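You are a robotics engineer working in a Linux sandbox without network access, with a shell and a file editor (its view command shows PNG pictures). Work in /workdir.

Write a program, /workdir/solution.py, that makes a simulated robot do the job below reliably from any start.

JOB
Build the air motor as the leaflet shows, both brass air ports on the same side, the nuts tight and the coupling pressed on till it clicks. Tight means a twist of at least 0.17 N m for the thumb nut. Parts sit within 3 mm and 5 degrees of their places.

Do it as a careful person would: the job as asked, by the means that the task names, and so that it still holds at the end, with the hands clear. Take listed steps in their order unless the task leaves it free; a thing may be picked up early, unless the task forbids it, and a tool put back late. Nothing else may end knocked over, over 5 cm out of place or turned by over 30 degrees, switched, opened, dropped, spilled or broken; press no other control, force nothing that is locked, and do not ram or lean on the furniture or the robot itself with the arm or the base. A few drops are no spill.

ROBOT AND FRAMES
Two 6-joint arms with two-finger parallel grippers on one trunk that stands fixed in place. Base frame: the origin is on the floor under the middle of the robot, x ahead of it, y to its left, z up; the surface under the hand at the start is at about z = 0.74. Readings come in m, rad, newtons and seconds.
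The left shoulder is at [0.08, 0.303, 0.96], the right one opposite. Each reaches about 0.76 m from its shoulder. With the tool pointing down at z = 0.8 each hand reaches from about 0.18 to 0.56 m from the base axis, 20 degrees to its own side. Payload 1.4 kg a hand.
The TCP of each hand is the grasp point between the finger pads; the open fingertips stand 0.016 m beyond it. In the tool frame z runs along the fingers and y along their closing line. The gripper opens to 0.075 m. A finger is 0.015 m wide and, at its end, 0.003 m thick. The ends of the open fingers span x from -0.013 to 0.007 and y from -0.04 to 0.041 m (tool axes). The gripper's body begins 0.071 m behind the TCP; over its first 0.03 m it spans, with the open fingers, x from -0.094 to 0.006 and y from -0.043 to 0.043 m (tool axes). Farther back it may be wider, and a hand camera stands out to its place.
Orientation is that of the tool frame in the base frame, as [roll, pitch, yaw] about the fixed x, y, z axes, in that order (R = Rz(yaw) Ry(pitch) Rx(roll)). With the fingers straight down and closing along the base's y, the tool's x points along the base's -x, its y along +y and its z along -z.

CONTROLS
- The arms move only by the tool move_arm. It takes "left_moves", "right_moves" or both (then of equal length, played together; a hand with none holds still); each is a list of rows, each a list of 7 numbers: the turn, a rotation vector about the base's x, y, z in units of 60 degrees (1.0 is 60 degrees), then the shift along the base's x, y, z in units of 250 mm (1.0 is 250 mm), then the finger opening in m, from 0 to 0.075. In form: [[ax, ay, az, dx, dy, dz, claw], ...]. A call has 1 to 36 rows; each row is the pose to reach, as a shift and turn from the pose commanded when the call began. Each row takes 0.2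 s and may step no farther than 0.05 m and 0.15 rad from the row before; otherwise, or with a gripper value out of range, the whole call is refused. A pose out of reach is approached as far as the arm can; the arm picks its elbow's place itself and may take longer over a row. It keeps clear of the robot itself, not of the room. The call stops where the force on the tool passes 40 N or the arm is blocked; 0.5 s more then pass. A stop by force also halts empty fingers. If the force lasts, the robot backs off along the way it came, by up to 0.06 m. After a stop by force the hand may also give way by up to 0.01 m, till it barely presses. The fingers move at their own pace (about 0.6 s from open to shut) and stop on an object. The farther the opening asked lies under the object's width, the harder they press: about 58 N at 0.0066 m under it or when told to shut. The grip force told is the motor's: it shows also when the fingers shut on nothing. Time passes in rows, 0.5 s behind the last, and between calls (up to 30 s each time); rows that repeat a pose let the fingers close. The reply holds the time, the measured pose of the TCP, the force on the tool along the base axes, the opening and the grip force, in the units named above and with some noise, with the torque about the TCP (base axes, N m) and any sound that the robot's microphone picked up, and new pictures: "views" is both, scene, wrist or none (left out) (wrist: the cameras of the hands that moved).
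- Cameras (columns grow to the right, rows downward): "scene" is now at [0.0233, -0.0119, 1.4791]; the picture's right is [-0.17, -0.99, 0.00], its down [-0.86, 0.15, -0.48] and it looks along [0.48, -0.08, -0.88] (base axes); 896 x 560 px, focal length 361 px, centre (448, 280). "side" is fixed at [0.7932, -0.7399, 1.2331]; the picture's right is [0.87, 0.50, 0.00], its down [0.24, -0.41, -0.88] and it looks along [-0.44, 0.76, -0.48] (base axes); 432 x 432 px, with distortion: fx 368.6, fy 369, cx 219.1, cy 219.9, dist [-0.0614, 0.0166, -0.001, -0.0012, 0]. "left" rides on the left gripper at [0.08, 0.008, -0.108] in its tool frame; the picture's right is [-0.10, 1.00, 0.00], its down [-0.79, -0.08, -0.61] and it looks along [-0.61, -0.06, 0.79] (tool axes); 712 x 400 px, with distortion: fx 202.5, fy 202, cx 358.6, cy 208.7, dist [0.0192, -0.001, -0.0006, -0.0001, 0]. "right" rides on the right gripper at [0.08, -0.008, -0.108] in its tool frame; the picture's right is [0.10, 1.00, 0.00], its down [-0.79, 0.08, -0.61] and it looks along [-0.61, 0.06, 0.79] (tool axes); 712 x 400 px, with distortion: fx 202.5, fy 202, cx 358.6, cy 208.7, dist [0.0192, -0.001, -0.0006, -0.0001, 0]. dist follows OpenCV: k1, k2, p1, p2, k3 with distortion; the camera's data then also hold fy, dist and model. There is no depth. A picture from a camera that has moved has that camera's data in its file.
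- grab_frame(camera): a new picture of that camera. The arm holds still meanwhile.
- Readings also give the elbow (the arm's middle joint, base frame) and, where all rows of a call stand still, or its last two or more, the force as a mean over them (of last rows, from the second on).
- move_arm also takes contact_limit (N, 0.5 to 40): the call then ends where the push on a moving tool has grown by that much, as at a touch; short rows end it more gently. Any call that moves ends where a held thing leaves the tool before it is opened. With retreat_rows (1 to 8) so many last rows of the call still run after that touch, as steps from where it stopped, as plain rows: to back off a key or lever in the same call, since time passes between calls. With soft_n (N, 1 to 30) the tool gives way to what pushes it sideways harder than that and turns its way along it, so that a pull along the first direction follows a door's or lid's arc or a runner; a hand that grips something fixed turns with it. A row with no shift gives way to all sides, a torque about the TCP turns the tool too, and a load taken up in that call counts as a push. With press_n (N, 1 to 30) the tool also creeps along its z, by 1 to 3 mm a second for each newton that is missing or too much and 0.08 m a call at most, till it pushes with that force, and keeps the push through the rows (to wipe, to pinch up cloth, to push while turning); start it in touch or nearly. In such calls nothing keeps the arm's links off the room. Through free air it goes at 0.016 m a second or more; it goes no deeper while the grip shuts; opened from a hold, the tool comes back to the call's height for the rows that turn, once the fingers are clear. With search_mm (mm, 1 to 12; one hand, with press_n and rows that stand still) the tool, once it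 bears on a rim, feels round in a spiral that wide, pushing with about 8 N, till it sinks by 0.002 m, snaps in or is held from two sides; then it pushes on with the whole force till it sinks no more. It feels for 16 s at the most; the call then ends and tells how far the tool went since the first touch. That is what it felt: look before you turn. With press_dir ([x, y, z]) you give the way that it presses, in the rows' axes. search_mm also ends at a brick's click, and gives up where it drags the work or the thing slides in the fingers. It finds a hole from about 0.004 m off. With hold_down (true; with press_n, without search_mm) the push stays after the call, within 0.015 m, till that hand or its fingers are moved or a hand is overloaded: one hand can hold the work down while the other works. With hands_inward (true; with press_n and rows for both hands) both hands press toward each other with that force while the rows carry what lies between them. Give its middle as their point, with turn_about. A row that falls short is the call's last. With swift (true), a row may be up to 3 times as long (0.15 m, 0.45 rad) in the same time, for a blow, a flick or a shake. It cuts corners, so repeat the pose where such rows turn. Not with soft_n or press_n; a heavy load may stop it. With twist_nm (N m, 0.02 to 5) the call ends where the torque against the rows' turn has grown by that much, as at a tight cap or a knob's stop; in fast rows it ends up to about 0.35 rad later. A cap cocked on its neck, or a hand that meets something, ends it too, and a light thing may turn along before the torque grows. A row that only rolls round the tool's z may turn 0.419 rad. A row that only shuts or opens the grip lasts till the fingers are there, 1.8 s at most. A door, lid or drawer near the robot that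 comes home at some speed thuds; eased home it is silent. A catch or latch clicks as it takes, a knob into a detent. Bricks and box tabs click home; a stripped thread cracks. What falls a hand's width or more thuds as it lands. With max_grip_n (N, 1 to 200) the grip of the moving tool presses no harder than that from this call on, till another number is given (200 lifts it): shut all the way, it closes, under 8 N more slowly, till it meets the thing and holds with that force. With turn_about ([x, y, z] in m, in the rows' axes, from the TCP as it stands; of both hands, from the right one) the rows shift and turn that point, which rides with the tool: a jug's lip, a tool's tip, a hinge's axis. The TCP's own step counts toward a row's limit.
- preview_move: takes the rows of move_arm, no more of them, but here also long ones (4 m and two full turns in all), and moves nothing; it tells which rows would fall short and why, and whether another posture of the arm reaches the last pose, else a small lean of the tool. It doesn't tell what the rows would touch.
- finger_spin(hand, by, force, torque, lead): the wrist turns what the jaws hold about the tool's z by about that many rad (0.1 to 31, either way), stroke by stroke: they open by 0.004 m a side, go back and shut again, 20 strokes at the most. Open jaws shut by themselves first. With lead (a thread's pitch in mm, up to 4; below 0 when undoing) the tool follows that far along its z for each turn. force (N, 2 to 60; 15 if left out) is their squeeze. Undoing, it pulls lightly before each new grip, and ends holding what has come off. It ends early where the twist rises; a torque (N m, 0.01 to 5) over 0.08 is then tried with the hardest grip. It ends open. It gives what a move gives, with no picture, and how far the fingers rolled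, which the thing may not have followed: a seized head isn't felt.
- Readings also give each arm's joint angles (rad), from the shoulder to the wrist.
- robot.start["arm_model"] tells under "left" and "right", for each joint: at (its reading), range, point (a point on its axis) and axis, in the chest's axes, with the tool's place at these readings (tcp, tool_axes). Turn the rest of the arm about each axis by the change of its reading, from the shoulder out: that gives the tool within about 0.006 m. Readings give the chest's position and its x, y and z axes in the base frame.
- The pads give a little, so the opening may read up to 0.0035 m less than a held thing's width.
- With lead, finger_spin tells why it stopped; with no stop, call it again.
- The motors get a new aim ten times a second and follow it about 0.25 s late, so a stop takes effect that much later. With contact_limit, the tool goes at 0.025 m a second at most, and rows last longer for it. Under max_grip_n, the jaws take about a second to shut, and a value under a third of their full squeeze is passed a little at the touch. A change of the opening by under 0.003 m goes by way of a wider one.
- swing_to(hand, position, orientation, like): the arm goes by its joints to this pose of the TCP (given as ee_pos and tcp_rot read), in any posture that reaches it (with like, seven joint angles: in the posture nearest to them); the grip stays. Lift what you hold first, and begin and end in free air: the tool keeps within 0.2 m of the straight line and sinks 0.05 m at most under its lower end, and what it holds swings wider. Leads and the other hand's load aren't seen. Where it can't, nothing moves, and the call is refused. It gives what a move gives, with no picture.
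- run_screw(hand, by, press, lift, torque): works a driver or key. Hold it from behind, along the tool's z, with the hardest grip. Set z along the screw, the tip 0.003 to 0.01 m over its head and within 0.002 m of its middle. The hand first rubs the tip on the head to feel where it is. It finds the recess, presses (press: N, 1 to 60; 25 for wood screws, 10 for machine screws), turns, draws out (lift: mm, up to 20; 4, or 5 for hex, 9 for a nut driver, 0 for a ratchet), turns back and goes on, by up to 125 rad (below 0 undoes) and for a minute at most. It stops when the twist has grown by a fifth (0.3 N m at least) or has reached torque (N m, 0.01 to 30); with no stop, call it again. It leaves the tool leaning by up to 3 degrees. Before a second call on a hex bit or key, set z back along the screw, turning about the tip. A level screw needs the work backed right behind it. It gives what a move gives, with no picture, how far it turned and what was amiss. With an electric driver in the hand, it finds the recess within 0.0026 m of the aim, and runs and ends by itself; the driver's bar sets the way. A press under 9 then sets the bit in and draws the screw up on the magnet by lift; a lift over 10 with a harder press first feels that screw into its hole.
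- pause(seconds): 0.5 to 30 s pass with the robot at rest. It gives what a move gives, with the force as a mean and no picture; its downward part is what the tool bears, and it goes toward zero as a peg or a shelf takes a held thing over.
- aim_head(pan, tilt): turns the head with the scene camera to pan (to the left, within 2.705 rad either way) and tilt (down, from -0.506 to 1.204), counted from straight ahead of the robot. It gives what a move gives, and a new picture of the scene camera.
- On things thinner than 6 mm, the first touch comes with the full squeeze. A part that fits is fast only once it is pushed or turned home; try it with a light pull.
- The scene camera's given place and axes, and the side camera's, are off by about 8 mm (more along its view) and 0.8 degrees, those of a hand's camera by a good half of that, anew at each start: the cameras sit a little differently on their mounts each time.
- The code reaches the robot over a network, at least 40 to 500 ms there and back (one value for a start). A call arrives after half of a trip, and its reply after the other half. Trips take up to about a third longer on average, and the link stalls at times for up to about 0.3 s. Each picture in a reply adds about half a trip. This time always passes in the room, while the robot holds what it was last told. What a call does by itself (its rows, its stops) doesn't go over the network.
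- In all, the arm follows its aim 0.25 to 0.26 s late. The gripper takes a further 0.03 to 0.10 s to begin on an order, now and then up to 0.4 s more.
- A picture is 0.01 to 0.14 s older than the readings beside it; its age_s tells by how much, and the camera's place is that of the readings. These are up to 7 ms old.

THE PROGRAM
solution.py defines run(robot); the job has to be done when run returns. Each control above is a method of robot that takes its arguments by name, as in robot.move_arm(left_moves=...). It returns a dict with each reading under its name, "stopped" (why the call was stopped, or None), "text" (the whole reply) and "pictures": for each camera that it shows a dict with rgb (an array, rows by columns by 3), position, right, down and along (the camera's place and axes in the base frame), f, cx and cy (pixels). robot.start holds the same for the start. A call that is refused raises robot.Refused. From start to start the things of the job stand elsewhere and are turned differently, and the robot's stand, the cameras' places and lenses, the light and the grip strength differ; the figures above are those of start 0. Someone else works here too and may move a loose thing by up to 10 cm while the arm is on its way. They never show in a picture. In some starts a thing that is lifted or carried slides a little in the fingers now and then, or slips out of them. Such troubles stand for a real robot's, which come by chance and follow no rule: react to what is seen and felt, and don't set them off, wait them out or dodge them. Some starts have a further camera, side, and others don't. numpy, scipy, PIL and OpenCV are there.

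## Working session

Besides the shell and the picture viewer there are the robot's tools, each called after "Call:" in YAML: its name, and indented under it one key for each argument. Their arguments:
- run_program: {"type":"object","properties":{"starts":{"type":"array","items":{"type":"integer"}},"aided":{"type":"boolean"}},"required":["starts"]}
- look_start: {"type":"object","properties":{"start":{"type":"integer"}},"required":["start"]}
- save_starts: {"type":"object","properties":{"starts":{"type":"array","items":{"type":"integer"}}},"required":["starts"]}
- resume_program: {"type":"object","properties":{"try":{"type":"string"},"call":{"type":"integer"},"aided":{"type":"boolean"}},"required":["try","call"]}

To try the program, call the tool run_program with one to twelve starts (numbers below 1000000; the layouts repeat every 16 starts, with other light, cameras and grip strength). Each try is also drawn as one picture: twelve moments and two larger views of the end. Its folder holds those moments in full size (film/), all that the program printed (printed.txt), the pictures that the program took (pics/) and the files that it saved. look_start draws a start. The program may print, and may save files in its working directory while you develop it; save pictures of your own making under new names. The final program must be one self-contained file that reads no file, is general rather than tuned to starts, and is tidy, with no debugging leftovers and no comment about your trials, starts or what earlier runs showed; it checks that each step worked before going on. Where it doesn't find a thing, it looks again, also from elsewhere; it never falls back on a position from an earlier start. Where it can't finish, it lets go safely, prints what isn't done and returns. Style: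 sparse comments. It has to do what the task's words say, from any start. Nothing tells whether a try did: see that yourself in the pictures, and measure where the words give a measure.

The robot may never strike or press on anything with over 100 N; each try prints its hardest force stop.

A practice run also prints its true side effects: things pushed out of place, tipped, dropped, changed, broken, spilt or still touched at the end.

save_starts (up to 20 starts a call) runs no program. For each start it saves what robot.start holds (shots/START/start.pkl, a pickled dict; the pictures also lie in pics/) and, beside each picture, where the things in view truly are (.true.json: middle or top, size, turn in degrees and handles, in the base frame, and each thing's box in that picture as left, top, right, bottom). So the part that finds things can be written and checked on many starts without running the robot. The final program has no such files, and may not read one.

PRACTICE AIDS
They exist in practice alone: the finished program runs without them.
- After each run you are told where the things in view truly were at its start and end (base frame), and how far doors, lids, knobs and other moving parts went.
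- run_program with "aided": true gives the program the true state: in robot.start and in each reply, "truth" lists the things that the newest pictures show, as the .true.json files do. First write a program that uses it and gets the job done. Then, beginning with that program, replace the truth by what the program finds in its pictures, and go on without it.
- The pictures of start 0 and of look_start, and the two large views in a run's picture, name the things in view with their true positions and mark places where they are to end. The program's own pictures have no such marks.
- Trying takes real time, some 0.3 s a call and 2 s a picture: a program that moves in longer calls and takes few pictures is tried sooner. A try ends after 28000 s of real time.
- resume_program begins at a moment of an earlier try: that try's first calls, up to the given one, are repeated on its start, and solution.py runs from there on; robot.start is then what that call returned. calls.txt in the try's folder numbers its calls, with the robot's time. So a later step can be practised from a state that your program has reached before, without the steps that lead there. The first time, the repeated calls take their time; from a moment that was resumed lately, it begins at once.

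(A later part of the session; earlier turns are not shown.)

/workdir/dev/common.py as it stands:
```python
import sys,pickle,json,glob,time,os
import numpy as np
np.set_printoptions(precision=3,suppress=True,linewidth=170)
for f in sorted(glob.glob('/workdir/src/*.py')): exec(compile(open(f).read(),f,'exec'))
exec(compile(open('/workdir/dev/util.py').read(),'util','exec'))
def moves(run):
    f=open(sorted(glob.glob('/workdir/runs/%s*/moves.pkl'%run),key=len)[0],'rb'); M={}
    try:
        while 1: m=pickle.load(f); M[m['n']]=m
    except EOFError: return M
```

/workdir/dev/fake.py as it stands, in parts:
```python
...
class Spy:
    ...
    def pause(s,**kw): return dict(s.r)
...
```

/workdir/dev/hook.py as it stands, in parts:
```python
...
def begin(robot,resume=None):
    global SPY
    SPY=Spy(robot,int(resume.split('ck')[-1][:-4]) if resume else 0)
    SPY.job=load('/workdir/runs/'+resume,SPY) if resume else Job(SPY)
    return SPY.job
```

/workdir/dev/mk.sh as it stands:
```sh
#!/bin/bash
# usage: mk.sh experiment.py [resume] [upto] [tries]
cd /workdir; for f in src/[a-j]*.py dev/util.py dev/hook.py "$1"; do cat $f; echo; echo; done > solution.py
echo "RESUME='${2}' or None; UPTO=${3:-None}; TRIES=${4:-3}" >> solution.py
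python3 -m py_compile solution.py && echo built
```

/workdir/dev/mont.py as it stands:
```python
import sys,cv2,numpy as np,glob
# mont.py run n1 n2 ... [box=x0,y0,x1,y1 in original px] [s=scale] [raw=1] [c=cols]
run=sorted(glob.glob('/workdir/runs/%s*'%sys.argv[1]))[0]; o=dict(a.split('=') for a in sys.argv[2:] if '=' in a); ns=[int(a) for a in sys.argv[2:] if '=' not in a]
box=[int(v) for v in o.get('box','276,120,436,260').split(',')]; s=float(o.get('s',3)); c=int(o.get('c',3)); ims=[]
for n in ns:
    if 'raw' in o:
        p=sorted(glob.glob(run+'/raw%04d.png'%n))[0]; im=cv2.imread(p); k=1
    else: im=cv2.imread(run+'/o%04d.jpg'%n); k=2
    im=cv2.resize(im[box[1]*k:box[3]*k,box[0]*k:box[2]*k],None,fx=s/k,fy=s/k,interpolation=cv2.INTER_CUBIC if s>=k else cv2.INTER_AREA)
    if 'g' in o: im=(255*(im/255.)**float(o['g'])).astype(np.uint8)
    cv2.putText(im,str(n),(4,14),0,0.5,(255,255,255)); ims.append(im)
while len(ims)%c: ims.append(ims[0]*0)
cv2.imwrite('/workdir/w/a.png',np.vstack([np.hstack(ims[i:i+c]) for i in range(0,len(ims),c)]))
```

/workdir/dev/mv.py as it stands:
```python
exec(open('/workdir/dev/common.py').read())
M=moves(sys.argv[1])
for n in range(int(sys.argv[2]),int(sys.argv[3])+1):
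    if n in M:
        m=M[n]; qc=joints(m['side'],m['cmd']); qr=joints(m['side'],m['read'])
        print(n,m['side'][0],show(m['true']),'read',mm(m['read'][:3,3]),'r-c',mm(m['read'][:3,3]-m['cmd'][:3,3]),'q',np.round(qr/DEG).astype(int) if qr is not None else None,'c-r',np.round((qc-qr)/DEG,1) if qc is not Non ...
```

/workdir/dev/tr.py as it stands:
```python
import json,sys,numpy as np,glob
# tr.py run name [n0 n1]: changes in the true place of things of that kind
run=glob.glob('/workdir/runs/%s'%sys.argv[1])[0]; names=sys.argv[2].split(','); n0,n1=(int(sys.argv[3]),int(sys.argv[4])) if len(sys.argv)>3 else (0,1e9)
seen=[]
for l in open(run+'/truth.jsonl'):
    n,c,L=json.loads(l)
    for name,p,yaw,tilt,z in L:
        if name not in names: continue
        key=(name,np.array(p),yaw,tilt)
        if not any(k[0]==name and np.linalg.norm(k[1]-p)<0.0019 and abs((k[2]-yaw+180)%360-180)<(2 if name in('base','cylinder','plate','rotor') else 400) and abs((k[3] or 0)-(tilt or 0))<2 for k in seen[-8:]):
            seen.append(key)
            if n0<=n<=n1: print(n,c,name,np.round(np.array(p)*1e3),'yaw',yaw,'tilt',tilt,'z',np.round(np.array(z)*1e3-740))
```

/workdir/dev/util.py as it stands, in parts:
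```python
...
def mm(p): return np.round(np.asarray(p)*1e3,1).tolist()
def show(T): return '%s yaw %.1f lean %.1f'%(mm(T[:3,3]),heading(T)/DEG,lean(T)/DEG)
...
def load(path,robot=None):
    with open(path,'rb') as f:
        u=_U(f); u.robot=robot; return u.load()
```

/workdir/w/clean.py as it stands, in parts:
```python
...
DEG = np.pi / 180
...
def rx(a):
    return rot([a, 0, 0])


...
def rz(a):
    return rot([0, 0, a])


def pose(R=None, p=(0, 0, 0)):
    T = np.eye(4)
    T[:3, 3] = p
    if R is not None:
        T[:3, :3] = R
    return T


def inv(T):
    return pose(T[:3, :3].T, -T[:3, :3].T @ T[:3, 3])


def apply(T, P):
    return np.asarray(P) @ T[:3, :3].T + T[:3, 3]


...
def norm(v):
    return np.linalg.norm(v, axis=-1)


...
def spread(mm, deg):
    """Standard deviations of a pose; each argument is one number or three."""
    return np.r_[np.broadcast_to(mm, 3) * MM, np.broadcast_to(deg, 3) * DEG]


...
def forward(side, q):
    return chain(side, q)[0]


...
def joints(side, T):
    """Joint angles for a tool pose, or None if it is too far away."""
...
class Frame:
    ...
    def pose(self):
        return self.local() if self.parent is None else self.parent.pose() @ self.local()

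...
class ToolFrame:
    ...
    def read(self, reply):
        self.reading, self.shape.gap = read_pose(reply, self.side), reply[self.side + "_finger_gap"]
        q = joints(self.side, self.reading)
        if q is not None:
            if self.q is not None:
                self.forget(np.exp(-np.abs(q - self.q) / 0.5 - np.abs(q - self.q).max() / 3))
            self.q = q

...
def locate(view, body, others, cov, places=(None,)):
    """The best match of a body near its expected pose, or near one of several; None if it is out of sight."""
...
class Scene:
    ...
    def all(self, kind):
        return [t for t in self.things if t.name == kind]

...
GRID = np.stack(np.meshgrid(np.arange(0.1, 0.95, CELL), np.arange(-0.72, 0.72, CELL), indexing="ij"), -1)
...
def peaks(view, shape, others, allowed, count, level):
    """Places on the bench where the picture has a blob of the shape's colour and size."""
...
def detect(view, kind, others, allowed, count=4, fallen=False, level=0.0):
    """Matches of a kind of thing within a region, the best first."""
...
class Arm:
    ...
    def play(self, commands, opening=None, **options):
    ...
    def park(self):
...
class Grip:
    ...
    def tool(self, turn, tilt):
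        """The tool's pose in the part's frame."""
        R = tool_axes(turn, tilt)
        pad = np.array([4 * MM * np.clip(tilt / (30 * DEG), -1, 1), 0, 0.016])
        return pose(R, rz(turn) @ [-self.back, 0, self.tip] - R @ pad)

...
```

```bash
cd /workdir && python3 dev/mv.py 035_start16 138 150; python3 dev/tr.py 035_start16 rotor 135 152; python3 dev/mont.py 035_start16 141 144 148 159 161 164 box=256,100,456,300 s=2.2 c=3
```

```text
139 r [239.2, -439.8, 950.6] yaw -179.9 lean 179.8 read [242.3, -432.1, 949.8] r-c [-0.6, -0.0, 0.6] q [-29   0 112  71  -1  33] c-r [-0.   0.2 -0.1 -0.1  0.2  0.1] [-0.1, 0.3, 0.1] 
140 l [613.4, 227.2, 857.1] yaw 179.5 lean 149.6 read [615.0, 231.8, 847.8] r-c [0.1, -0.8, 1.7] q [-7 58 50 47  3  4] c-r [ 0.   0.2  0.  -0.   0.2  0. ] [0.3, 0.5, 0.6] 
142 l [631.1, 224.5, 806.3] yaw 179.2 lean 153.2 read [633.5, 230.3, 798.9] r-c [-10.9, -0.1, -23.3] q [-7 76 25 57  3  4] c-r [ 0.1 -2.8  1.1 -1.9  0.2  0. ] [12.9, -2.0, -2.3] 
143 l [650.1, 221.5, 842.6] yaw 179.7 lean 146.7 read [653.4, 227.3, 832.9] r-c [9.4, -3.0, 21.3] q [-7 71 29 51  3  4] c-r [0.1 1.7 0.6 0.8 0.2 0. ] [0.9, 0.2, 1.7] 
145 l [633.1, 224.6, 808.0] yaw 179.4 lean 149.3 read [635.6, 230.8, 798.1] r-c [-1.4, -2.3, 5.3] q [-7 67 43 43  3  4] c-r [ 0.2  1.4 -1.7  0.6  0.1  0. ] [-14.6, 2.3, 0.6] 
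146 l [638.7, 224.7, 802.2] yaw 179.3 lean 150.1 read [641.4, 230.9, 792.7] r-c [-1.5, -2.1, -0.8] q [-7 72 35 48  3  4] c-r [ 0.2 -0.3  0.4 -0.6  0.1  0. ] [8.2, -2.0, 0.6] 
147 l [637.2, 224.1, 801.0] yaw 179.2 lean 150.4 read [639.9, 230.3, 791.6] r-c [-1.5, -0.6, -1.1] q [-7 72 35 48  3  4] c-r [ 0.1  0.1 -0.4  0.   0.   0. ] [-0.1, -0.4, 1.1] 
146 270.1 rotor [689. 229. 758.] yaw -86.0 tilt 90 z [-3. 39.]
```

View /workdir/w/a.png

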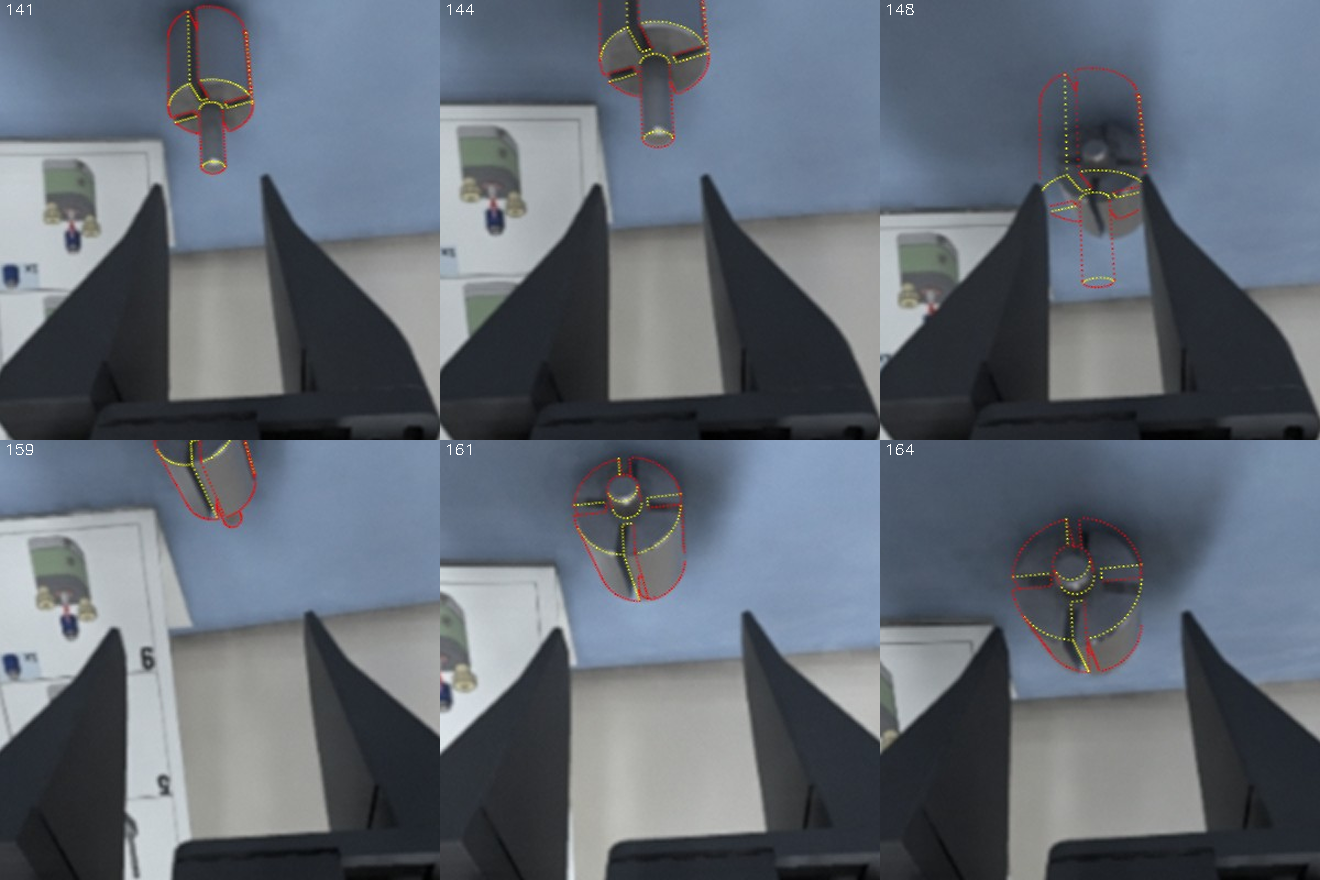

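```bash
cd /workdir && cat dev/common.py dev/mv.py; cat > dev/over.py <<'EOF'
exec(open('/workdir/dev/common.py').read())
import glob
rows=[]
for run in sorted(glob.glob('/workdir/runs/03[35]_*')):
    M=moves(run.split('/')[-1]); prev={}
    for m in M:
        s=m['side']; q=joints(s,m['read']); c=joints(s,m['cmd'])
        if q is None or c is None: continue
        if s in prev:
            dq=c-prev[s][0]; dx=norm(m['cmd'][:3,3]-prev[s][1])
            if not m['held'] and m['true'][2,3]<0.9: rows.append([q[2]/DEG,abs(dq[2])/DEG,dx*1e3,norm(m['read'][:3,3]-m['cmd'][:3,3])*1e3,norm(m['F']),int(run.split('start')[1]),m['n']])
        prev[s]=(c,m['cmd'][:3,3])
R=np.array(rows)
for lo,hi in ((0,30),(30,36),(36,42),(42,50),(50,60),(60,75),(75,180)):
    for name,k in (('small',R[:,2]<15),('mid',(R[:,2]>=15)&(R[:,2]<70)),('big',R[:,2]>=70)):
        r=R[(R[:,0]>=lo)&(R[:,0]<hi)&k]
        if len(r): print(lo,hi,name,len(r),'dq2 %.1f'%np.median(r[:,1]),'err med %.1f p90 %.1f max %.1f'%(np.median(r[:,3]),np.quantile(r[:,3],.9),r[:,3].max()),'F med %.1f max %.1f'%(np.median(r[:,4]),r[:,4].max()))
print(np.round(R[(R[:,0]<50)],1))
EOF
python3 dev/over.py
```

```text
import sys,pickle,json,glob,time,os
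import numpy as np
np.set_printoptions(precision=3,suppress=True,linewidth=170)
for f in sorted(glob.glob('/workdir/src/*.py')): exec(compile(open(f).read(),f,'exec'))
exec(compile(open('/workdir/dev/util.py').read(),'util','exec'))
def moves(run):
    f=open(sorted(glob.glob('/workdir/runs/%s*/moves.pkl'%run),key=len)[0],'rb'); M={}
    try:
        while 1: m=pickle.load(f); M[m['n']]=m
    except EOFError: return M
exec(open('/workdir/dev/common.py').read())
M=moves(sys.argv[1])
for n in range(int(sys.argv[2]),int(sys.argv[3])+1):
    if n in M:
        m=M[n]; qc=joints(m['side'],m['cmd']); qr=joints(m['side'],m['read'])
        print(n,m['side'][0],show(m['true']),'read',mm(m['read'][:3,3]),'r-c',mm(m['read'][:3,3]-m['cmd'][:3,3]),'q',np.round(qr/DEG).astype(int) if qr is not None else None,'c-r',np.round((qc-qr)/DEG,1) if qc is not None and qr is not None else None,m['F'],m['Tq'] if len(sys.argv)>4 else '')Traceback (most recent call last):
  File "/workdir/dev/over.py", line 7, in <module>
    s=m['side']; q=joints(s,m['read']); c=joints(s,m['cmd'])
      ~^^^^^^^^
TypeError: 'int' object is not subscriptable
```

```bash
cd /workdir && sed -i 's/for m in M:/for m in M.values():/' dev/over.py && python3 dev/over.py
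```

```text
0 30 small 5 dq2 0.0 err med 22.2 p90 23.2 max 23.5 F med 2.1 max 8.7
0 30 mid 2 dq2 13.9 err med 16.0 p90 23.8 max 25.8 F med 10.3 max 13.3
0 30 big 3 dq2 59.2 err med 8.6 p90 19.9 max 22.7 F med 2.9 max 13.8
30 36 small 24 dq2 0.5 err med 3.7 p90 6.1 max 24.9 F med 2.7 max 10.6
30 36 mid 10 dq2 10.8 err med 5.5 p90 12.1 max 17.1 F med 6.7 max 14.3
30 36 big 4 dq2 63.8 err med 6.8 p90 22.4 max 28.6 F med 5.0 max 14.3
36 42 small 38 dq2 0.8 err med 2.7 p90 5.6 max 7.6 F med 2.3 max 14.7
36 42 mid 6 dq2 4.9 err med 2.9 p90 3.9 max 4.0 F med 4.9 max 11.1
36 42 big 10 dq2 66.3 err med 4.7 p90 7.4 max 8.8 F med 2.1 max 14.6
42 50 small 61 dq2 0.6 err med 2.5 p90 5.0 max 7.0 F med 1.7 max 13.0
42 50 mid 20 dq2 4.0 err med 3.0 p90 5.8 max 8.8 F med 2.3 max 14.8
42 50 big 18 dq2 50.6 err med 3.7 p90 5.1 max 11.7 F med 1.4 max 5.9
50 60 small 107 dq2 0.5 err med 2.9 p90 4.7 max 6.8 F med 1.6 max 12.2
50 60 mid 23 dq2 3.0 err med 3.5 p90 4.8 max 5.0 F med 1.5 max 10.0
50 60 big 36 dq2 54.9 err med 3.6 p90 6.1 max 15.5 F med 1.5 max 5.8
60 75 small 228 dq2 0.4 err med 2.5 p90 4.0 max 6.5 F med 1.2 max 11.0
60 75 mid 81 dq2 3.2 err med 3.1 p90 4.7 max 19.4 F med 1.3 max 11.4
60 75 big 52 dq2 39.7 err med 2.9 p90 4.8 max 6.2 F med 1.9 max 8.4
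75 180 small 2348 dq2 0.1 err med 1.5 p90 3.5 max 15.5 F med 1.5 max 11.6
75 180 mid 460 dq2 2.7 err med 3.4 p90 14.2 max 24.9 F med 1.5 max 9.1
75 180 big 219 dq2 25.5 err med 2.6 p90 4.3 max 6.7 F med 1.5 max 4.5
[[ 49.   39.1   4.8 ...   2.9  16.   23. ]
 [ 37.   71.9 449.1 ...   4.7  16.   54. ]
 [ 39.5   0.    0.1 ...   3.5  16.   55. ]
 ...
 [ 48.2   0.2   4.6 ...   1.   23.  883. ]
 [ 48.1   0.2   4.2 ...   4.1  23.  884. ]
 [ 48.7   0.    0.  ...   3.6  23.  886. ]]
```

```bash
cd /workdir && cat > dev/over2.py <<'EOF'
exec(open('/workdir/dev/common.py').read())
import glob
for run in sorted(glob.glob('/workdir/runs/03[35]_*')):
    M=moves(run.split('/')[-1]); prev={}
    for m in M.values():
        s=m['side']; q=joints(s,m['read']); c=joints(s,m['cmd'])
        if q is None or c is None: continue
        if s in prev and min(q[2],c[2])<38*DEG:
            dq=c-prev[s]
            print(run[-11:],m['n'],'q',np.round(q[1:4]/DEG).astype(int),'dq',np.round(dq[1:4]/DEG).astype(int),'c-r',np.round((c-q)[1:4]/DEG,1),'r-c',mm(m['read'][:3,3]-m['cmd'][:3,3]),'F',round(norm(m['F'])),m['held'] or '')
        prev[s]=c
EOF
python3 dev/over2.py | head -90; sed -n 138,152p runs/035_start16/calls.txt | cut -c1-200
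```

```text
033_start16 54 q [66 37 81] dq [ 63 -72   8] c-r [ 0.3  0.9 -0.2] r-c [3.0, -1.2, 6.3] F 5 
033_start16 55 q [66 40 80] dq [0 0 0] c-r [ 0.4 -1.6  0.7] r-c [-2.9, 1.1, -3.8] F 4 
033_start16 148 q [66 39 62] dq [ 18 -38   2] c-r [ 2.3 -2.6  1.2] r-c [-1.2, -1.2, 8.7] F 15 
033_start16 149 q [70 34 65] dq [0 0 0] c-r [-1.6  2.3 -1.2] r-c [-0.1, -0.7, -4.6] F 7 
033_start16 151 q [72 34 62] dq [ 2  1 -4] c-r [-2.3  3.7 -2.3] r-c [0.4, 0.3, -4.0] F 2 
033_start16 152 q [72 37 59] dq [ 0  2 -2] c-r [-1.5  2.4 -1.2] r-c [1.4, -0.1, -2.9] F 3 
033_start16 156 q [74 37 58] dq [ 1 -2  1] c-r [-1.5  1.9 -1.1] r-c [-0.1, 0.8, -5.1] F 1 
033_start16 158 q [74 37 59] dq [0 0 0] c-r [-1.9  2.3 -1.2] r-c [0.0, 0.7, -6.3] F 1 
033_start16 159 q [76 29 66] dq [ 0 -6  6] c-r [-4.   4.  -2.5] r-c [-4.5, 3.3, -18.1] F 11 cylinder
033_start18 463 q [68 38 39] dq [ 13 -17  13] c-r [ 1.8 -3.7  2.3] r-c [-1.8, -0.5, 0.4] F 11 
033_start18 465 q [70 38 37] dq [ 1  4 -5] c-r [-0.   0.3 -0.3] r-c [-0.0, -0.6, 1.3] F 6 
033_start18 468 q [72 38 35] dq [ 1 -2  1] c-r [ 0.7 -0.6  0.7] r-c [1.4, -1.3, 4.6] F 5 
033_start18 473 q [72 36 38] dq [-1 -4  5] c-r [-0.7  0.4 -0.6] r-c [-3.0, 0.1, -6.0] F 2 nut
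033_start18 866 q [70 34 73] dq [ 75 -83   8] c-r [-0.4 -0.5 -0.3] r-c [-4.5, 2.8, -5.8] F 8 
033_start18 867 q [70 32 73] dq [0 0 0] c-r [-0.8  1.9 -0.3] r-c [4.7, -0.1, 2.1] F 5 
033_start18 869 q [70 31 73] dq [ 1 -2  0] c-r [-0.   0.8  0.1] r-c [3.6, 0.0, 3.7] F 1 
033_start18 870 q [71 31 73] dq [0 0 0] c-r [-0.3  1.1  0.1] r-c [3.8, 0.3, 2.7] F 4 
033_start18 872 q [70 29 70] dq [ 0 -4 -3] c-r [ 1.2 -1.7 -0.5] r-c [-5.9, -0.1, 1.9] F 7 
033_start18 873 q [72 29 72] dq [0 0 0] c-r [-0.9 -1.2 -2.2] r-c [-15.4, -0.3, -16.8] F 5 
033_start19 55 q [65 38 77] dq [ 20 -48  28] c-r [ 1.5 -2.   0.8] r-c [-1.1, 1.9, 4.2] F 1 
033_start19 849 q [68 30 44] dq [ 71 -85 -25] c-r [ 1.5 -1.3  0.3] r-c [-1.1, -1.6, 8.4] F 1 
033_start19 850 q [69 28 44] dq [0 0 0] c-r [ 0.1  0.4 -0.3] r-c [0.2, -0.2, 3.1] F 1 
033_start19 852 q [69 28 44] dq [0 0 0] c-r [ 0.1  0.4 -0.3] r-c [0.2, -0.2, 3.1] F 2 
033_start21 275 q [65 38 54] dq [ 64 -73 -16] c-r [ 0.7 -0.6  0.3] r-c [-1.5, 2.3, 3.7] F 2 
033_start21 409 q [68 35 76] dq [ 71 -79   8] c-r [-1.2  1.1 -1.1] r-c [-2.8, -0.7, -5.0] F 2 
033_start23 89 q [68 33 68] dq [ 24 -49  16] c-r [ 0.9 -1.1  0.3] r-c [-1.2, -0.5, 3.3] F 2 
033_start23 91 q [69 38 63] dq [ 0  5 -6] c-r [ 0.7 -0.5 -0.1] r-c [-0.7, -0.1, 3.9] F 4 
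033_start23 99 q [70 37 63] dq [-2 -4  5] c-r [-0.9 -0.6  0.5] r-c [-3.3, 0.6, -10.3] F 2 cylinder
033_start26 145 q [73 23 64] dq [ 29 -51   1] c-r [ 0.2  1.  -0.7] r-c [0.9, 0.1, 6.3] F 3 
033_start26 147 q [72 33 56] dq [-1  9 -7] c-r [ 0.2 -0.9 -0.1] r-c [-3.4, 1.3, -2.9] F 7 
033_start26 148 q [72 34 55] dq [ 0  2 -2] c-r [ 0.2  0.3 -0.4] r-c [0.3, -0.2, 3.3] F 1 
033_start26 150 q [72 37 52] dq [ 0  2 -2] c-r [ 0.5  0.1 -0.4] r-c [0.1, -0.1, 4.3] F 2 
033_start26 151 q [73 36 52] dq [ 0  1 -1] c-r [-0.2  1.2 -1.1] r-c [0.0, 0.0, 2.6] F 1 
033_start26 152 q [73 36 53] dq [ 0 -1  1] c-r [-0.1  0.1 -0.2] r-c [-0.2, 0.3, -0.1] F 1 
033_start26 154 q [72 36 52] dq [0 0 0] c-r [ 0.1 -0.2  0.2] r-c [0.1, -0.0, -0.2] F 2 
033_start26 155 q [72 32 57] dq [-1 -4  5] c-r [-0.6 -0.  -0.1] r-c [-1.8, 0.9, -5.9] F 2 vane
033_start27 229 q [61 39 66] dq [ 29 -61  22] c-r [ 0.8 -1.6  1.1] r-c [-0.5, -0.3, -0.3] F 7 
033_start30 24 q [67 27 77] dq [ 32 -59  37] c-r [ 2.4 -3.4  7. ] r-c [20.3, -9.5, 3.8] F 14 
033_start30 25 q [69 26 77] dq [0 0 0] c-r [ 0.5 -2.6  6.7] r-c [18.6, -8.8, -8.3] F 9 
033_start30 27 q [76 32 76] dq [  3  12 -15] c-r [-4.   3.6 -6.7] r-c [-21.9, 12.0, -14.0] F 14 
033_start30 28 q [75 34 74] dq [ 0  2 -2] c-r [-2.4  2.4 -6.5] r-c [-21.6, 10.9, -5.7] F 4 
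033_start30 30 q [77 32 80] dq [ 2 -2  7] c-r [-1.7  2.6 -5.6] r-c [-15.4, 7.3, 2.0] F 6 
033_start30 31 q [76 32 79] dq [0 0 0] c-r [-1.3  2.  -5.3] r-c [-15.3, 7.5, 2.3] F 4 
033_start31 53 q [63 37 69] dq [ 63 -75   2] c-r [-0.6 -0.   0.5] r-c [0.6, -0.8, -5.1] F 2 
035_start16 142 q [76 25 57] dq [ 15 -24   9] c-r [-2.8  1.1 -1.9] r-c [-10.9, -0.1, -23.3] F 13 
035_start16 143 q [71 29 51] dq [-1  4 -3] c-r [1.7 0.6 0.8] r-c [9.4, -3.0, 21.3] F 2 
035_start16 146 q [72 35 48] dq [ 3 -6  3] c-r [-0.3  0.4 -0.6] r-c [-1.5, -2.1, -0.8] F 8 
035_start16 147 q [72 35 48] dq [0 0 1] c-r [ 0.1 -0.4  0. ] r-c [-1.5, -0.6, -1.1] F 1 
035_start16 151 q [71 37 47] dq [0 1 0] c-r [ 0.6 -1.5  0.9] r-c [-1.2, -0.3, -1.3] F 2 
035_start16 152 q [71 36 47] dq [0 0 0] c-r [ 0.2 -0.4  0.1] r-c [-0.9, -0.6, -0.1] F 1 
035_start16 162 q [76 35 35] dq [  9 -13   3] c-r [-0.5  0.6 -0.5] r-c [-1.2, 1.4, -3.2] F 10 
035_start16 163 q [75 38 32] dq [ 1  1 -2] c-r [ 1.  -1.5  0.7] r-c [-0.4, 1.2, 3.0] F 2 
035_start16 167 q [75 39 31] dq [-1  1 -1] c-r [ 0.4 -1.1  0.6] r-c [-1.4, 0.5, -1.7] F 2 
035_start16 168 q [75 38 32] dq [0 0 0] c-r [ 0.  -0.1 -0.1] r-c [-0.5, -0.0, -0.3] F 13 
035_start16 178 q [76 35 35] dq [  9 -13   3] c-r [-0.8  0.4 -0.7] r-c [-3.5, 0.6, -7.0] F 13 
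035_start16 179 q [76 37 33] dq [ 1  1 -2] c-r [ 0.2 -0.7  0. ] r-c [-2.4, 0.1, -2.1] F 1 
035_start16 183 q [76 38 32] dq [0 1 0] c-r [ 0.4 -1.   0.3] r-c [-2.2, 0.3, -1.8] F 2 
035_start16 184 q [76 37 32] dq [0 0 0] c-r [ 0.3 -0.5  0.2] r-c [-0.9, 0.2, -0.2] F 12 
035_start16 196 q [76 36 34] dq [  9 -13   3] c-r [-0.2 -0.4  0.1] r-c [-2.4, -0.1, -4.6] F 12 
035_start16 197 q [75 38 32] dq [ 1  1 -2] c-r [ 0.8 -1.8  0.8] r-c [-2.2, -0.6, -0.7] F 2 
035_start16 201 q [75 38 32] dq [-1  2 -1] c-r [ 0.1 -0.6  0.2] r-c [-1.5, -1.0, -1.8] F 15 
035_start16 202 q [75 38 32] dq [0 0 0] c-r [ 0.   0.  -0.1] r-c [-0.5, -0.4, -0.1] F 1 
035_start16 214 q [77 34 35] dq [ 11 -16   5] c-r [-1.6  1.2 -0.9] r-c [-3.6, -0.7, -10.9] F 14 
035_start16 215 q [76 37 32] dq [ 1  1 -2] c-r [ 0.6 -0.9  0.3] r-c [-1.1, -1.2, 1.0] F 7 
035_start16 219 q [75 38 32] dq [-1  1  0] c-r [ 0.4 -0.9  0.6] r-c [-0.4, -0.5, -0.4] F 1 
035_start16 220 q [75 38 32] dq [0 0 0] c-r [ 0.5 -1.2  0.8] r-c [-0.7, -0.7, -0.6] F 0 
035_start16 232 q [76 35 34] dq [ 11 -16   5] c-r [ 0.  -0.4  0.1] r-c [-1.3, -0.5, -2.0] F 4 
035_start16 233 q [75 38 31] dq [ 1  1 -2] c-r [ 1.3 -2.2  1.1] r-c [-1.6, -0.6, 1.9] F 3 
035_start19 997 q [77 36 13] dq [ 10 -13   4] c-r [ 0.8 -0.7 -0.1] r-c [-0.9, -1.3, 3.3] F 2 
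035_start19 998 q [79 36 13] dq [ 1  0 -1] c-r [ 0.4  0.  -0.7] r-c [-0.9, -1.0, 2.6] F 2 
035_start19 1000 q [80 35 11] dq [ 1 -1  0] c-r [ 0.6 -0.8  0. ] r-c [-1.3, -1.5, 0.9] F 4 
035_start19 1001 q [81 33 12] dq [ 1 -1  0] c-r [-0.   0.8 -0.8] r-c [0.6, -1.6, 3.1] F 4 
035_start19 1002 q [81 34 12] dq [ 0 -1  1] c-r [ 0.1 -0.8  0.5] r-c [-1.6, -2.3, -3.7] F 11 
035_start19 1004 q [79 34 14] dq [-3  1  2] c-r [-0.5  0.2 -0.3] r-c [-1.6, -0.5, -5.6] F 2 
035_start19 1005 q [80 33 14] dq [ 1 -1 -1] c-r [ 0.4  0.6 -0.9] r-c [0.8, -1.0, 6.2] F 4 
035_start19 1007 q [81 34 12] dq [ 1  1 -2] c-r [ 0.6 -0.  -0.6] r-c [0.2, -1.0, 5.6] F 2 
035_start19 1008 q [81 34 11] dq [1 0 0] c-r [ 0.8 -0.5 -0.3] r-c [-0.2, -0.9, 5.0] F 1 
035_start19 1009 q [81 34 12] dq [-1  0  0] c-r [-0.1  0.1 -0.3] r-c [-0.8, -0.5, -1.3] F 1 
035_start19 1011 q [80 34 14] dq [-2 -1  3] c-r [-0.5 -0.1 -0.1] r-c [-2.3, -0.2, -7.0] F 2 
035_start19 1012 q [80 34 13] dq [ 1  0 -2] c-r [ 0.4  0.1 -0.7] r-c [-0.2, -1.2, 3.9] F 3 
035_start19 1014 q [81 34 12] dq [ 1  0 -1] c-r [ 0.5 -0.3 -0.5] r-c [-0.9, -1.2, 2.6] F 3 
035_start19 1015 q [82 33 12] dq [ 1 -1  0] c-r [ 0.4 -0.  -0.3] r-c [0.2, -0.7, 3.7] F 1 
035_start19 1016 q [82 32 13] dq [0 0 0] c-r [-0.3  0.5 -0.3] r-c [0.2, -0.7, -0.4] F 2 
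035_start19 1018 q [82 33 12] dq [0 0 0] c-r [-0.1  0.1 -0. ] r-c [0.1, -0.2, -0.5] F 1 
035_start19 1019 q [79 33 15] dq [-3  0  3] c-r [-0.4 -0.2 -0.3] r-c [-3.0, -0.2, -7.6] F 1 coupling
138 253.6 s grab_frame
139 259.4 s move_arm
140 263.6 s move_arm
141 263.7 s grab_frame
142 265.6 s move_arm
143 266.8 s move_arm
144 266.9 s grab_frame
145 268.9 s move_arm
146 270.1 s move_arm
147 271.1 s move_arm
148 271.1 s grab_frame
149 272.9 s pause
150 273.0 s grab_frame
151 274.6 s move_arm
152 275.6 s move_arm
```

```bash
cd /workdir && ls runs/035_start16/v* | tr '\n' ' '; cat > dev/t_lie.py <<'EOF'
exec(open('/workdir/dev/common.py').read())
job=load('/workdir/runs/035_start16/ck166.pkl')
for n in map(int,sys.argv[1:]):
    sc,view,wanted,kw=load('/workdir/runs/035_start16/v%04d.pkl'%n)
    th=sc.all('rotor')[0]; others=[t for t in sc.things if t is not th]+sc.tools
    region=job.top*(norm(GRID-apply(th.pose(),th.shape.middle)[:2])<0.06)
    print(n,'region',region.sum(),'peaks',peaks(view,th.shape,others,region,4,0.0))
    ms=detect(view,'rotor',others,region,4,True)
    print([(show(m.place),round(m.share,2),round(m.score,2)) for m in ms])
    T=th.pose(); M=pose(None,th.shape.middle); F=T@M@pose(rx(np.pi))@inv(M)
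    for name,P in (('same',T),('flip',F)):
        for spin in (0,22,45,67):
            m=locate(view,th,others,np.diag(spread([1,4,4],[6,0.5,6])**2),[P@pose(rz(spin*DEG))])
            print('  ',name,spin,m and ('%.2f %.2f %.2f'%(m.share,m.tint,m.score),mm(apply(m.place,[0,0,0.0386]))))
EOF
python3 dev/t_lie.py 159 161 164; python3 dev/mont.py 035_start16 159 box=0,0,712,400 s=1.5 c=1
```

```text
runs/035_start16/v0138.pkl runs/035_start16/v0141.pkl runs/035_start16/v0144.pkl runs/035_start16/v0148.pkl runs/035_start16/v0150.pkl runs/035_start16/v0155.pkl runs/035_start16/v0159.pkl runs/035_start16/v0161.pkl runs/035_start16/v0164.pkl runs/035_start16/v0166.pkl runs/035_start16/v0171.pkl runs/035_start16/v0175.pkl runs/035_start16/v0177.pkl runs/035_start16/v0180.pkl runs/035_start16/v0182.pkl runs/035_start16/v0191.pkl runs/035_start16/v0193.pkl runs/035_start16/v0195.pkl runs/035_start16/v0198.pkl runs/035_start16/v0200.pkl runs/035_start16/v0209.pkl runs/035_start16/v0211.pkl runs/035_start16/v0213.pkl runs/035_start16/v0216.pkl runs/035_start16/v0218.pkl runs/035_start16/v0227.pkl runs/035_start16/v0229.pkl runs/035_start16/v0231.pkl runs/035_start16/v0234.pkl runs/035_start16/v0236.pkl 159 region 706 peaks [array([0.684, 0.228])]
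[]
   same 0 ('0.57 0.55 0.82', [693.4, 226.7, 757.5])
   same 22 ('0.49 0.55 0.76', [693.0, 227.2, 757.8])
   same 45 ('0.44 0.55 0.71', [692.9, 227.2, 757.9])
   same 67 ('0.44 0.55 0.71', [693.0, 227.3, 757.8])
   flip 0 ('0.45 0.45 0.65', [672.9, 225.8, 757.8])
   flip 22 ('0.33 0.46 0.56', [673.1, 226.0, 757.7])
   flip 45 ('0.34 0.46 0.57', [673.3, 225.9, 757.6])
   flip 67 ('0.39 0.46 0.62', [673.8, 226.0, 757.3])
161 region 701 peaks [array([0.672, 0.228])]
[]
   same 0 ('0.65 0.49 0.86', [694.7, 225.7, 757.4])
   same 22 ('0.63 0.50 0.85', [694.8, 225.5, 757.3])
   same 45 ('0.41 0.49 0.65', [693.9, 225.5, 757.9])
   same 67 ('0.46 0.49 0.65', [694.5, 225.8, 757.6])
   flip 0 ('0.58 0.45 0.77', [674.4, 224.6, 757.4])
   flip 22 ('0.36 0.44 0.58', [672.8, 224.4, 758.3])
   flip 45 ('0.36 0.44 0.58', [673.0, 224.6, 758.1])
   flip 67 ('0.51 0.44 0.68', [671.4, 224.3, 759.4])
164 region 702 peaks [array([0.648, 0.224])]
[]
   same 0 ('0.63 0.54 0.87', [697.7, 226.6, 757.9])
   same 22 ('0.59 0.55 0.83', [697.7, 226.6, 757.9])
   same 45 ('0.41 0.54 0.67', [696.9, 226.7, 758.3])
   same 67 ('0.39 0.54 0.63', [696.1, 226.7, 758.4])
   flip 0 ('0.59 0.52 0.81', [677.6, 225.4, 757.8])
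   flip 22 ('0.34 0.48 0.57', [673.1, 225.4, 758.6])
   flip 45 ('0.34 0.50 0.58', [674.2, 225.4, 758.9])
   flip 67 ('0.36 0.49 0.60', [674.8, 225.4, 758.4])
```

View /workdir/w/a.png

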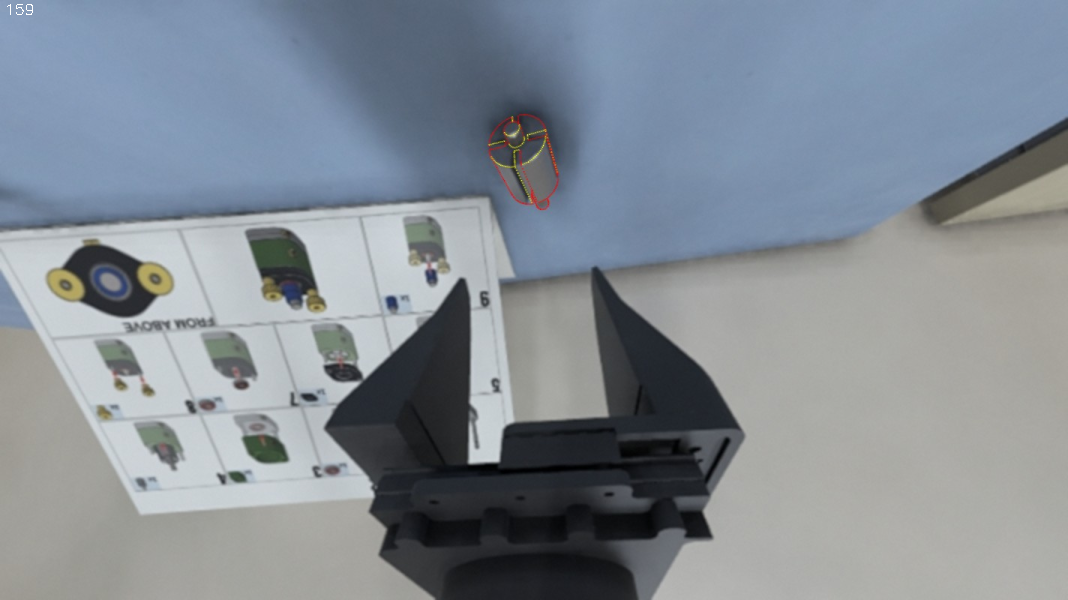

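```bash
cd /workdir && cat > dev/t36.py <<'EOF'
def run(robot):
    job=begin(robot); arm=job.left; arm.park(); job.right.park()
    def go(qs,hold):
        arm.play([forward('left',q) for q in qs]+[forward('left',qs[-1])]*hold)
    def sample(tag,n=14):
        t0=arm.reply['clock']; out=['%.1f'%((arm.tool.reading[2,3]-arm.command[2,3])*1e3)]
        for i in range(n):
            r=robot.preview_move(left_moves=[[0,0,0,0,0,0,0.075]])
            if 'left_ee_pos' not in r: r=robot.pause(seconds=0.5)
            out.append('%.2f:%.1f/%.1f'%(r['clock']-t0,(r['left_ee_pos'][2]-arm.command[2,3])*1e3,r['left_joint angles'][3]/DEG))
        print(tag,*out)
    def Q(a,b,c): return np.array([15,a,b,c,0,0])*DEG
    far=Q(48,50,47)
    q0=joints('left',arm.command); go(np.linspace(q0,far,26)[1:],4)
    for name,end in (('26',Q(63,26,55)),('35',Q(58,35,52)),('42',Q(54,42,50))):
        for n,ease in ((3,0),(8,0),(8,1),(14,1)):
            t=np.arange(1,n+1)/n; t=(1-np.cos(np.pi*t))/2 if ease else t
            go([far+(end-far)*k for k in t],2); sample('%s n%d e%d'%(name,n,ease),10)
            t=(1-np.cos(np.pi*np.arange(1,11)/10))/2
            go([end+(far-end)*k for k in t],5)
EOF
dev/mk.sh dev/t36.py
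```

```text
built
```

Call:
run_program:
  starts: [16,30]
  aided: true

```text
start 16: the program ran to its end; ended at 217 s after 267 calls; force stops 0; side effects: none; picture: runs/036_start16/film.png
truly, at the start (base frame, m): motor base middle [0.398, -0.231, 0.781], turned 7.0 degrees; motor cylinder middle [0.491, -0.011, 0.76], turned -147.0 degrees; slotted rotor middle [0.643, 0.226, 0.779], turned -76.0 degrees; end plate middle [0.235, -0.333, 0.747], turned 13.0 degrees; ball bearing middle [0.525, 0.145, 0.77], turned -90.0 degrees; ball bearing middle [0.525, 0.095, 0.77], turned -90.0 degrees; fibre vane middle [0.52, -0.2, 0.765], turned 0.0 degrees; fibre vane middle [0.52, -0.24, 0.765], turned 0.0 degrees; fibre vane middle [0.52, -0.28, 0.765], turned 0.0 degrees; fibre vane middle [0.52, -0.32, 0.765], turned 0.0 degrees; thumb nut middle [0.624, -0.144, 0.753], turned -10.0 degrees; thumb nut middle [0.628, -0.325, 0.753], turned -129.0 degrees; drive coupling middle [0.392, -0.086, 0.756], turned 109.0 degrees
truly, at the end (base frame, m): motor base middle [0.398, -0.231, 0.781], turned 7.0 degrees; motor cylinder middle [0.491, -0.011, 0.76], turned -147.0 degrees; slotted rotor middle [0.643, 0.226, 0.779], turned -76.0 degrees; end plate middle [0.235, -0.333, 0.747], turned 13.0 degrees; ball bearing middle [0.525, 0.145, 0.77], turned -90.0 degrees; ball bearing middle [0.525, 0.095, 0.77], turned -90.0 degrees; fibre vane middle [0.52, -0.2, 0.765], turned 0.0 degrees; fibre vane middle [0.52, -0.24, 0.765], turned 0.0 degrees; fibre vane middle [0.52, -0.28, 0.765], turned 0.0 degrees; fibre vane middle [0.52, -0.32, 0.765], turned 0.0 degrees; thumb nut middle [0.624, -0.144, 0.753], turned -10.0 degrees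; thumb nut middle [0.628, -0.325, 0.753], turned -129.0 degrees; drive coupling middle [0.392, -0.086, 0.756], turned 109.0 degrees
26 n3 e0 -19.0 1.00:-13.3/27.1 2.10:-16.2/27.6 3.20:-16.2/27.6 4.30:-16.1/27.6 5.40:-16.0/27.7 6.50:-16.0/27.7 7.60:-15.9/27.7 8.70:-15.8/27.7 9.80:-15.7/27.7 10.90:-15.7/27.7
26 n8 e0 -11.8 1.10:-13.0/25.0 2.20:-14.1/25.3 3.30:-14.1/25.3 4.40:-14.1/25.3 5.50:-14.0/25.3 6.60:-14.0/25.3 7.70:-13.9/25.3 8.80:-13.9/25.4 9.90:-13.8/25.4 11.00:-13.8/25.4
26 n8 e1 -11.5 1.10:-12.6/25.6 2.20:-13.6/25.8 3.30:-13.6/25.8 4.30:-13.5/25.9 5.40:-13.5/25.9 6.50:-13.4/25.9 7.60:-13.4/25.9 8.70:-13.4/25.9 9.80:-13.3/25.9 10.90:-13.3/26.0
26 n14 e1 20.7 1.10:16.6/26.2 2.20:16.4/26.3 3.30:16.2/26.3 4.40:15.9/26.3 5.50:15.7/26.3 6.60:15.5/26.3 7.70:15.1/26.3 8.80:14.9/26.4 9.90:14.7/26.4 11.00:14.6/26.4
35 n3 e0 4.4 1.10:1.6/34.7 2.20:1.6/34.7 3.30:1.5/34.7 4.40:1.4/34.7 5.50:1.3/34.8 6.60:1.2/34.8 7.70:1.1/34.8 8.80:1.2/34.8 9.80:1.2/34.8 11.00:1.1/34.8
35 n8 e0 5.7 1.10:5.5/33.8 2.20:5.4/33.9 3.20:5.3/33.9 4.40:5.1/33.9 5.40:5.0/33.9 6.50:4.9/33.9 7.60:4.8/34.0 8.70:4.7/34.0 9.80:4.6/34.0 10.90:4.3/34.0
35 n8 e1 6.3 1.10:6.2/33.4 2.20:6.0/33.5 3.30:5.9/33.5 4.40:5.8/33.5 5.50:5.5/33.5 6.60:5.3/33.5 7.70:5.2/33.6 8.80:5.1/33.6 9.90:5.0/33.6 11.00:2.4/34.4
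35 n14 e1 2.9 1.10:2.8/34.6 2.20:2.8/34.6 3.30:2.7/34.6 4.40:2.7/34.6 5.50:2.6/34.6 6.60:2.6/34.6 7.60:2.5/34.6 8.70:2.5/34.6 9.80:2.4/34.6 10.90:2.4/34.6
42 n3 e0 2.2 1.10:2.1/42.8 2.20:2.1/42.8 3.30:2.0/42.8 4.40:2.0/42.8 5.50:2.0/42.8 6.60:1.9/42.8 7.70:1.9/42.8 8.80:1.8/42.8 9.90:1.8/42.8 11.00:1.8/42.8
42 n8 e0 -0.3 1.10:-0.3/41.8 2.20:-0.3/41.8 3.30:-0.3/41.8 4.40:-0.4/41.8 5.50:-0.4/41.8 6.60:-0.4/41.8 7.70:-0.4/41.8 8.70:-0.4/41.8 9.80:-0.4/41.8 10.90:-0.4/41.8
42 n8 e1 1.9 1.00:1.8/42.9 2.10:1.8/42.9 3.20:1.8/42.9 4.30:1.8/42.9 5.40:1.7/42.9 6.50:1.7/42.9 7.60:1.7/42.9 8.70:1.7/42.9 9.80:1.7/42.9 10.90:1.6/42.9
42 n14 e1 2.2 1.10:2.2/42.7 2.20:2.2/42.7 3.30:2.1/42.7 4.40:2.1/42.7 5.50:2.1/42.7 6.60:2.1/42.7 7.70:2.0/42.7 8.80:2.0/42.7 9.90:2.0/42.7 11.00:2.0/42.7

start 30: the program ran to its end; ended at 282 s after 267 calls; force stops 0; side effects: none; picture: runs/036_start30/film.png
truly, at the start (base frame, m): motor base middle [0.496, 0.078, 0.781], turned 125.0 degrees; motor cylinder middle [0.322, 0.198, 0.76], turned -87.0 degrees; slotted rotor middle [0.427, 0.269, 0.779], turned 119.0 degrees; end plate middle [0.345, 0.081, 0.747], turned -9.0 degrees; ball bearing middle [0.525, 0.245, 0.77], turned -90.0 degrees; ball bearing middle [0.525, 0.195, 0.77], turned -90.0 degrees; fibre vane middle [0.52, -0.1, 0.765], turned 0.0 degrees; fibre vane middle [0.52, -0.14, 0.765], turned 0.0 degrees; fibre vane middle [0.52, -0.18, 0.765], turned 0.0 degrees; fibre vane middle [0.52, -0.22, 0.765], turned 0.0 degrees; thumb nut middle [0.434, -0.06, 0.753], turned 4.0 degrees; thumb nut middle [0.453, -0.181, 0.753], turned 11.0 degrees; drive coupling middle [0.617, 0.253, 0.756], turned 119.0 degrees
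truly, at the end (base frame, m): motor base middle [0.496, 0.078, 0.781], turned 125.0 degrees; motor cylinder middle [0.322, 0.198, 0.76], turned -87.0 degrees; slotted rotor middle [0.427, 0.269, 0.779], turned 119.0 degrees; end plate middle [0.345, 0.081, 0.747], turned -9.0 degrees; ball bearing middle [0.525, 0.245, 0.77], turned -90.0 degrees; ball bearing middle [0.525, 0.195, 0.77], turned -90.0 degrees; fibre vane middle [0.52, -0.1, 0.765], turned 0.0 degrees; fibre vane middle [0.52, -0.14, 0.765], turned 0.0 degrees; fibre vane middle [0.52, -0.18, 0.765], turned 0.0 degrees; fibre vane middle [0.52, -0.22, 0.765], turned 0.0 degrees; thumb nut middle [0.434, -0.06, 0.753], turned 4.0 degrees; thumb nut middle [0.453, -0.181, 0.753], turned 11.0 degrees; drive coupling middle [0.617, 0.253, 0.756], turned 119.0 degrees
26 n3 e0 5.2 1.60:8.0/28.5 3.20:8.1/28.4 4.80:8.1/28.4 6.40:8.1/28.4 8.00:8.1/28.3 9.60:8.2/28.3 11.10:8.2/28.3 12.70:8.2/28.3 14.30:8.2/28.2 15.90:8.2/28.2
26 n8 e0 -3.9 1.50:-4.9/25.2 3.10:-4.7/25.2 4.70:-4.5/25.1 6.30:-4.0/25.1 7.90:-3.9/25.1 9.40:-3.7/25.0 11.00:-3.5/25.0 12.60:-3.8/25.0 14.20:-3.7/25.0 15.80:-3.5/24.9
26 n8 e1 0.0 1.50:3.2/26.2 3.10:3.3/26.1 4.70:3.4/26.1 6.30:3.5/26.1 7.90:3.6/26.0 9.50:3.6/26.0 11.00:3.7/26.0 12.60:4.0/25.8 14.20:4.0/25.8 15.80:4.0/25.8
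26 n14 e1 1.3 1.50:1.3/27.4 3.10:1.3/27.4 4.70:1.3/27.4 6.30:1.3/27.4 7.90:1.3/27.4 9.40:1.3/27.4 11.00:1.3/27.4 12.60:1.3/27.4 14.20:1.3/27.4 15.80:1.3/27.4
35 n3 e0 1.9 1.60:2.0/36.7 3.10:2.0/36.7 4.70:2.0/36.7 6.30:2.0/36.6 7.90:2.1/36.6 9.50:2.1/36.6 11.00:2.1/36.6 12.60:2.1/36.6 14.20:2.1/36.6 15.80:2.1/36.6
35 n8 e0 3.3 1.60:3.3/35.8 3.10:3.3/35.8 4.70:3.3/35.8 6.30:3.3/35.8 7.90:3.3/35.8 9.50:3.3/35.8 11.00:3.3/35.8 12.60:3.3/35.8 14.20:3.3/35.8 15.80:3.3/35.8
35 n8 e1 4.0 1.50:4.0/35.4 3.10:3.9/35.4 4.70:3.9/35.4 6.30:3.8/35.4 7.90:3.8/35.4 9.40:3.7/35.4 11.00:3.7/35.4 12.60:3.6/35.4 14.20:3.6/35.4 15.80:3.5/35.4
35 n14 e1 2.9 1.60:2.9/36.1 3.10:2.9/36.1 4.70:2.9/36.1 6.30:2.9/36.1 7.90:2.9/36.1 9.50:2.9/36.0 11.00:2.9/36.0 12.60:2.9/36.0 14.20:2.9/36.0 15.80:2.9/36.0
42 n3 e0 2.7 1.60:2.7/43.1 3.10:2.7/43.1 4.70:2.7/43.1 6.30:2.7/43.1 7.90:2.7/43.1 9.50:2.7/43.0 11.00:2.7/43.0 12.60:2.7/43.0 14.20:2.7/43.0 15.80:2.7/43.0
42 n8 e0 2.2 1.60:2.5/43.4 3.10:2.5/43.4 4.70:2.5/43.4 6.30:2.5/43.4 7.90:2.5/43.4 9.50:2.5/43.4 11.00:2.5/43.4 12.60:2.5/43.4 14.20:2.5/43.4 15.80:2.5/43.4
42 n8 e1 1.9 1.60:2.0/43.2 3.10:2.0/43.2 4.70:2.0/43.2 6.30:2.0/43.1 7.90:2.0/43.1 9.50:2.0/43.1 11.00:2.0/43.1 12.60:2.0/43.1 14.20:2.0/43.1 15.80:2.0/43.1
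42 n14 e1 1.8 1.60:2.1/42.8 3.10:2.1/42.8 4.70:2.2/42.8 6.30:2.2/42.8 7.90:2.2/42.8 9.50:2.2/42.8 11.00:2.2/42.8 12.60:2.2/42.8 14.20:2.2/42.8 15.80:2.2/42.7
```

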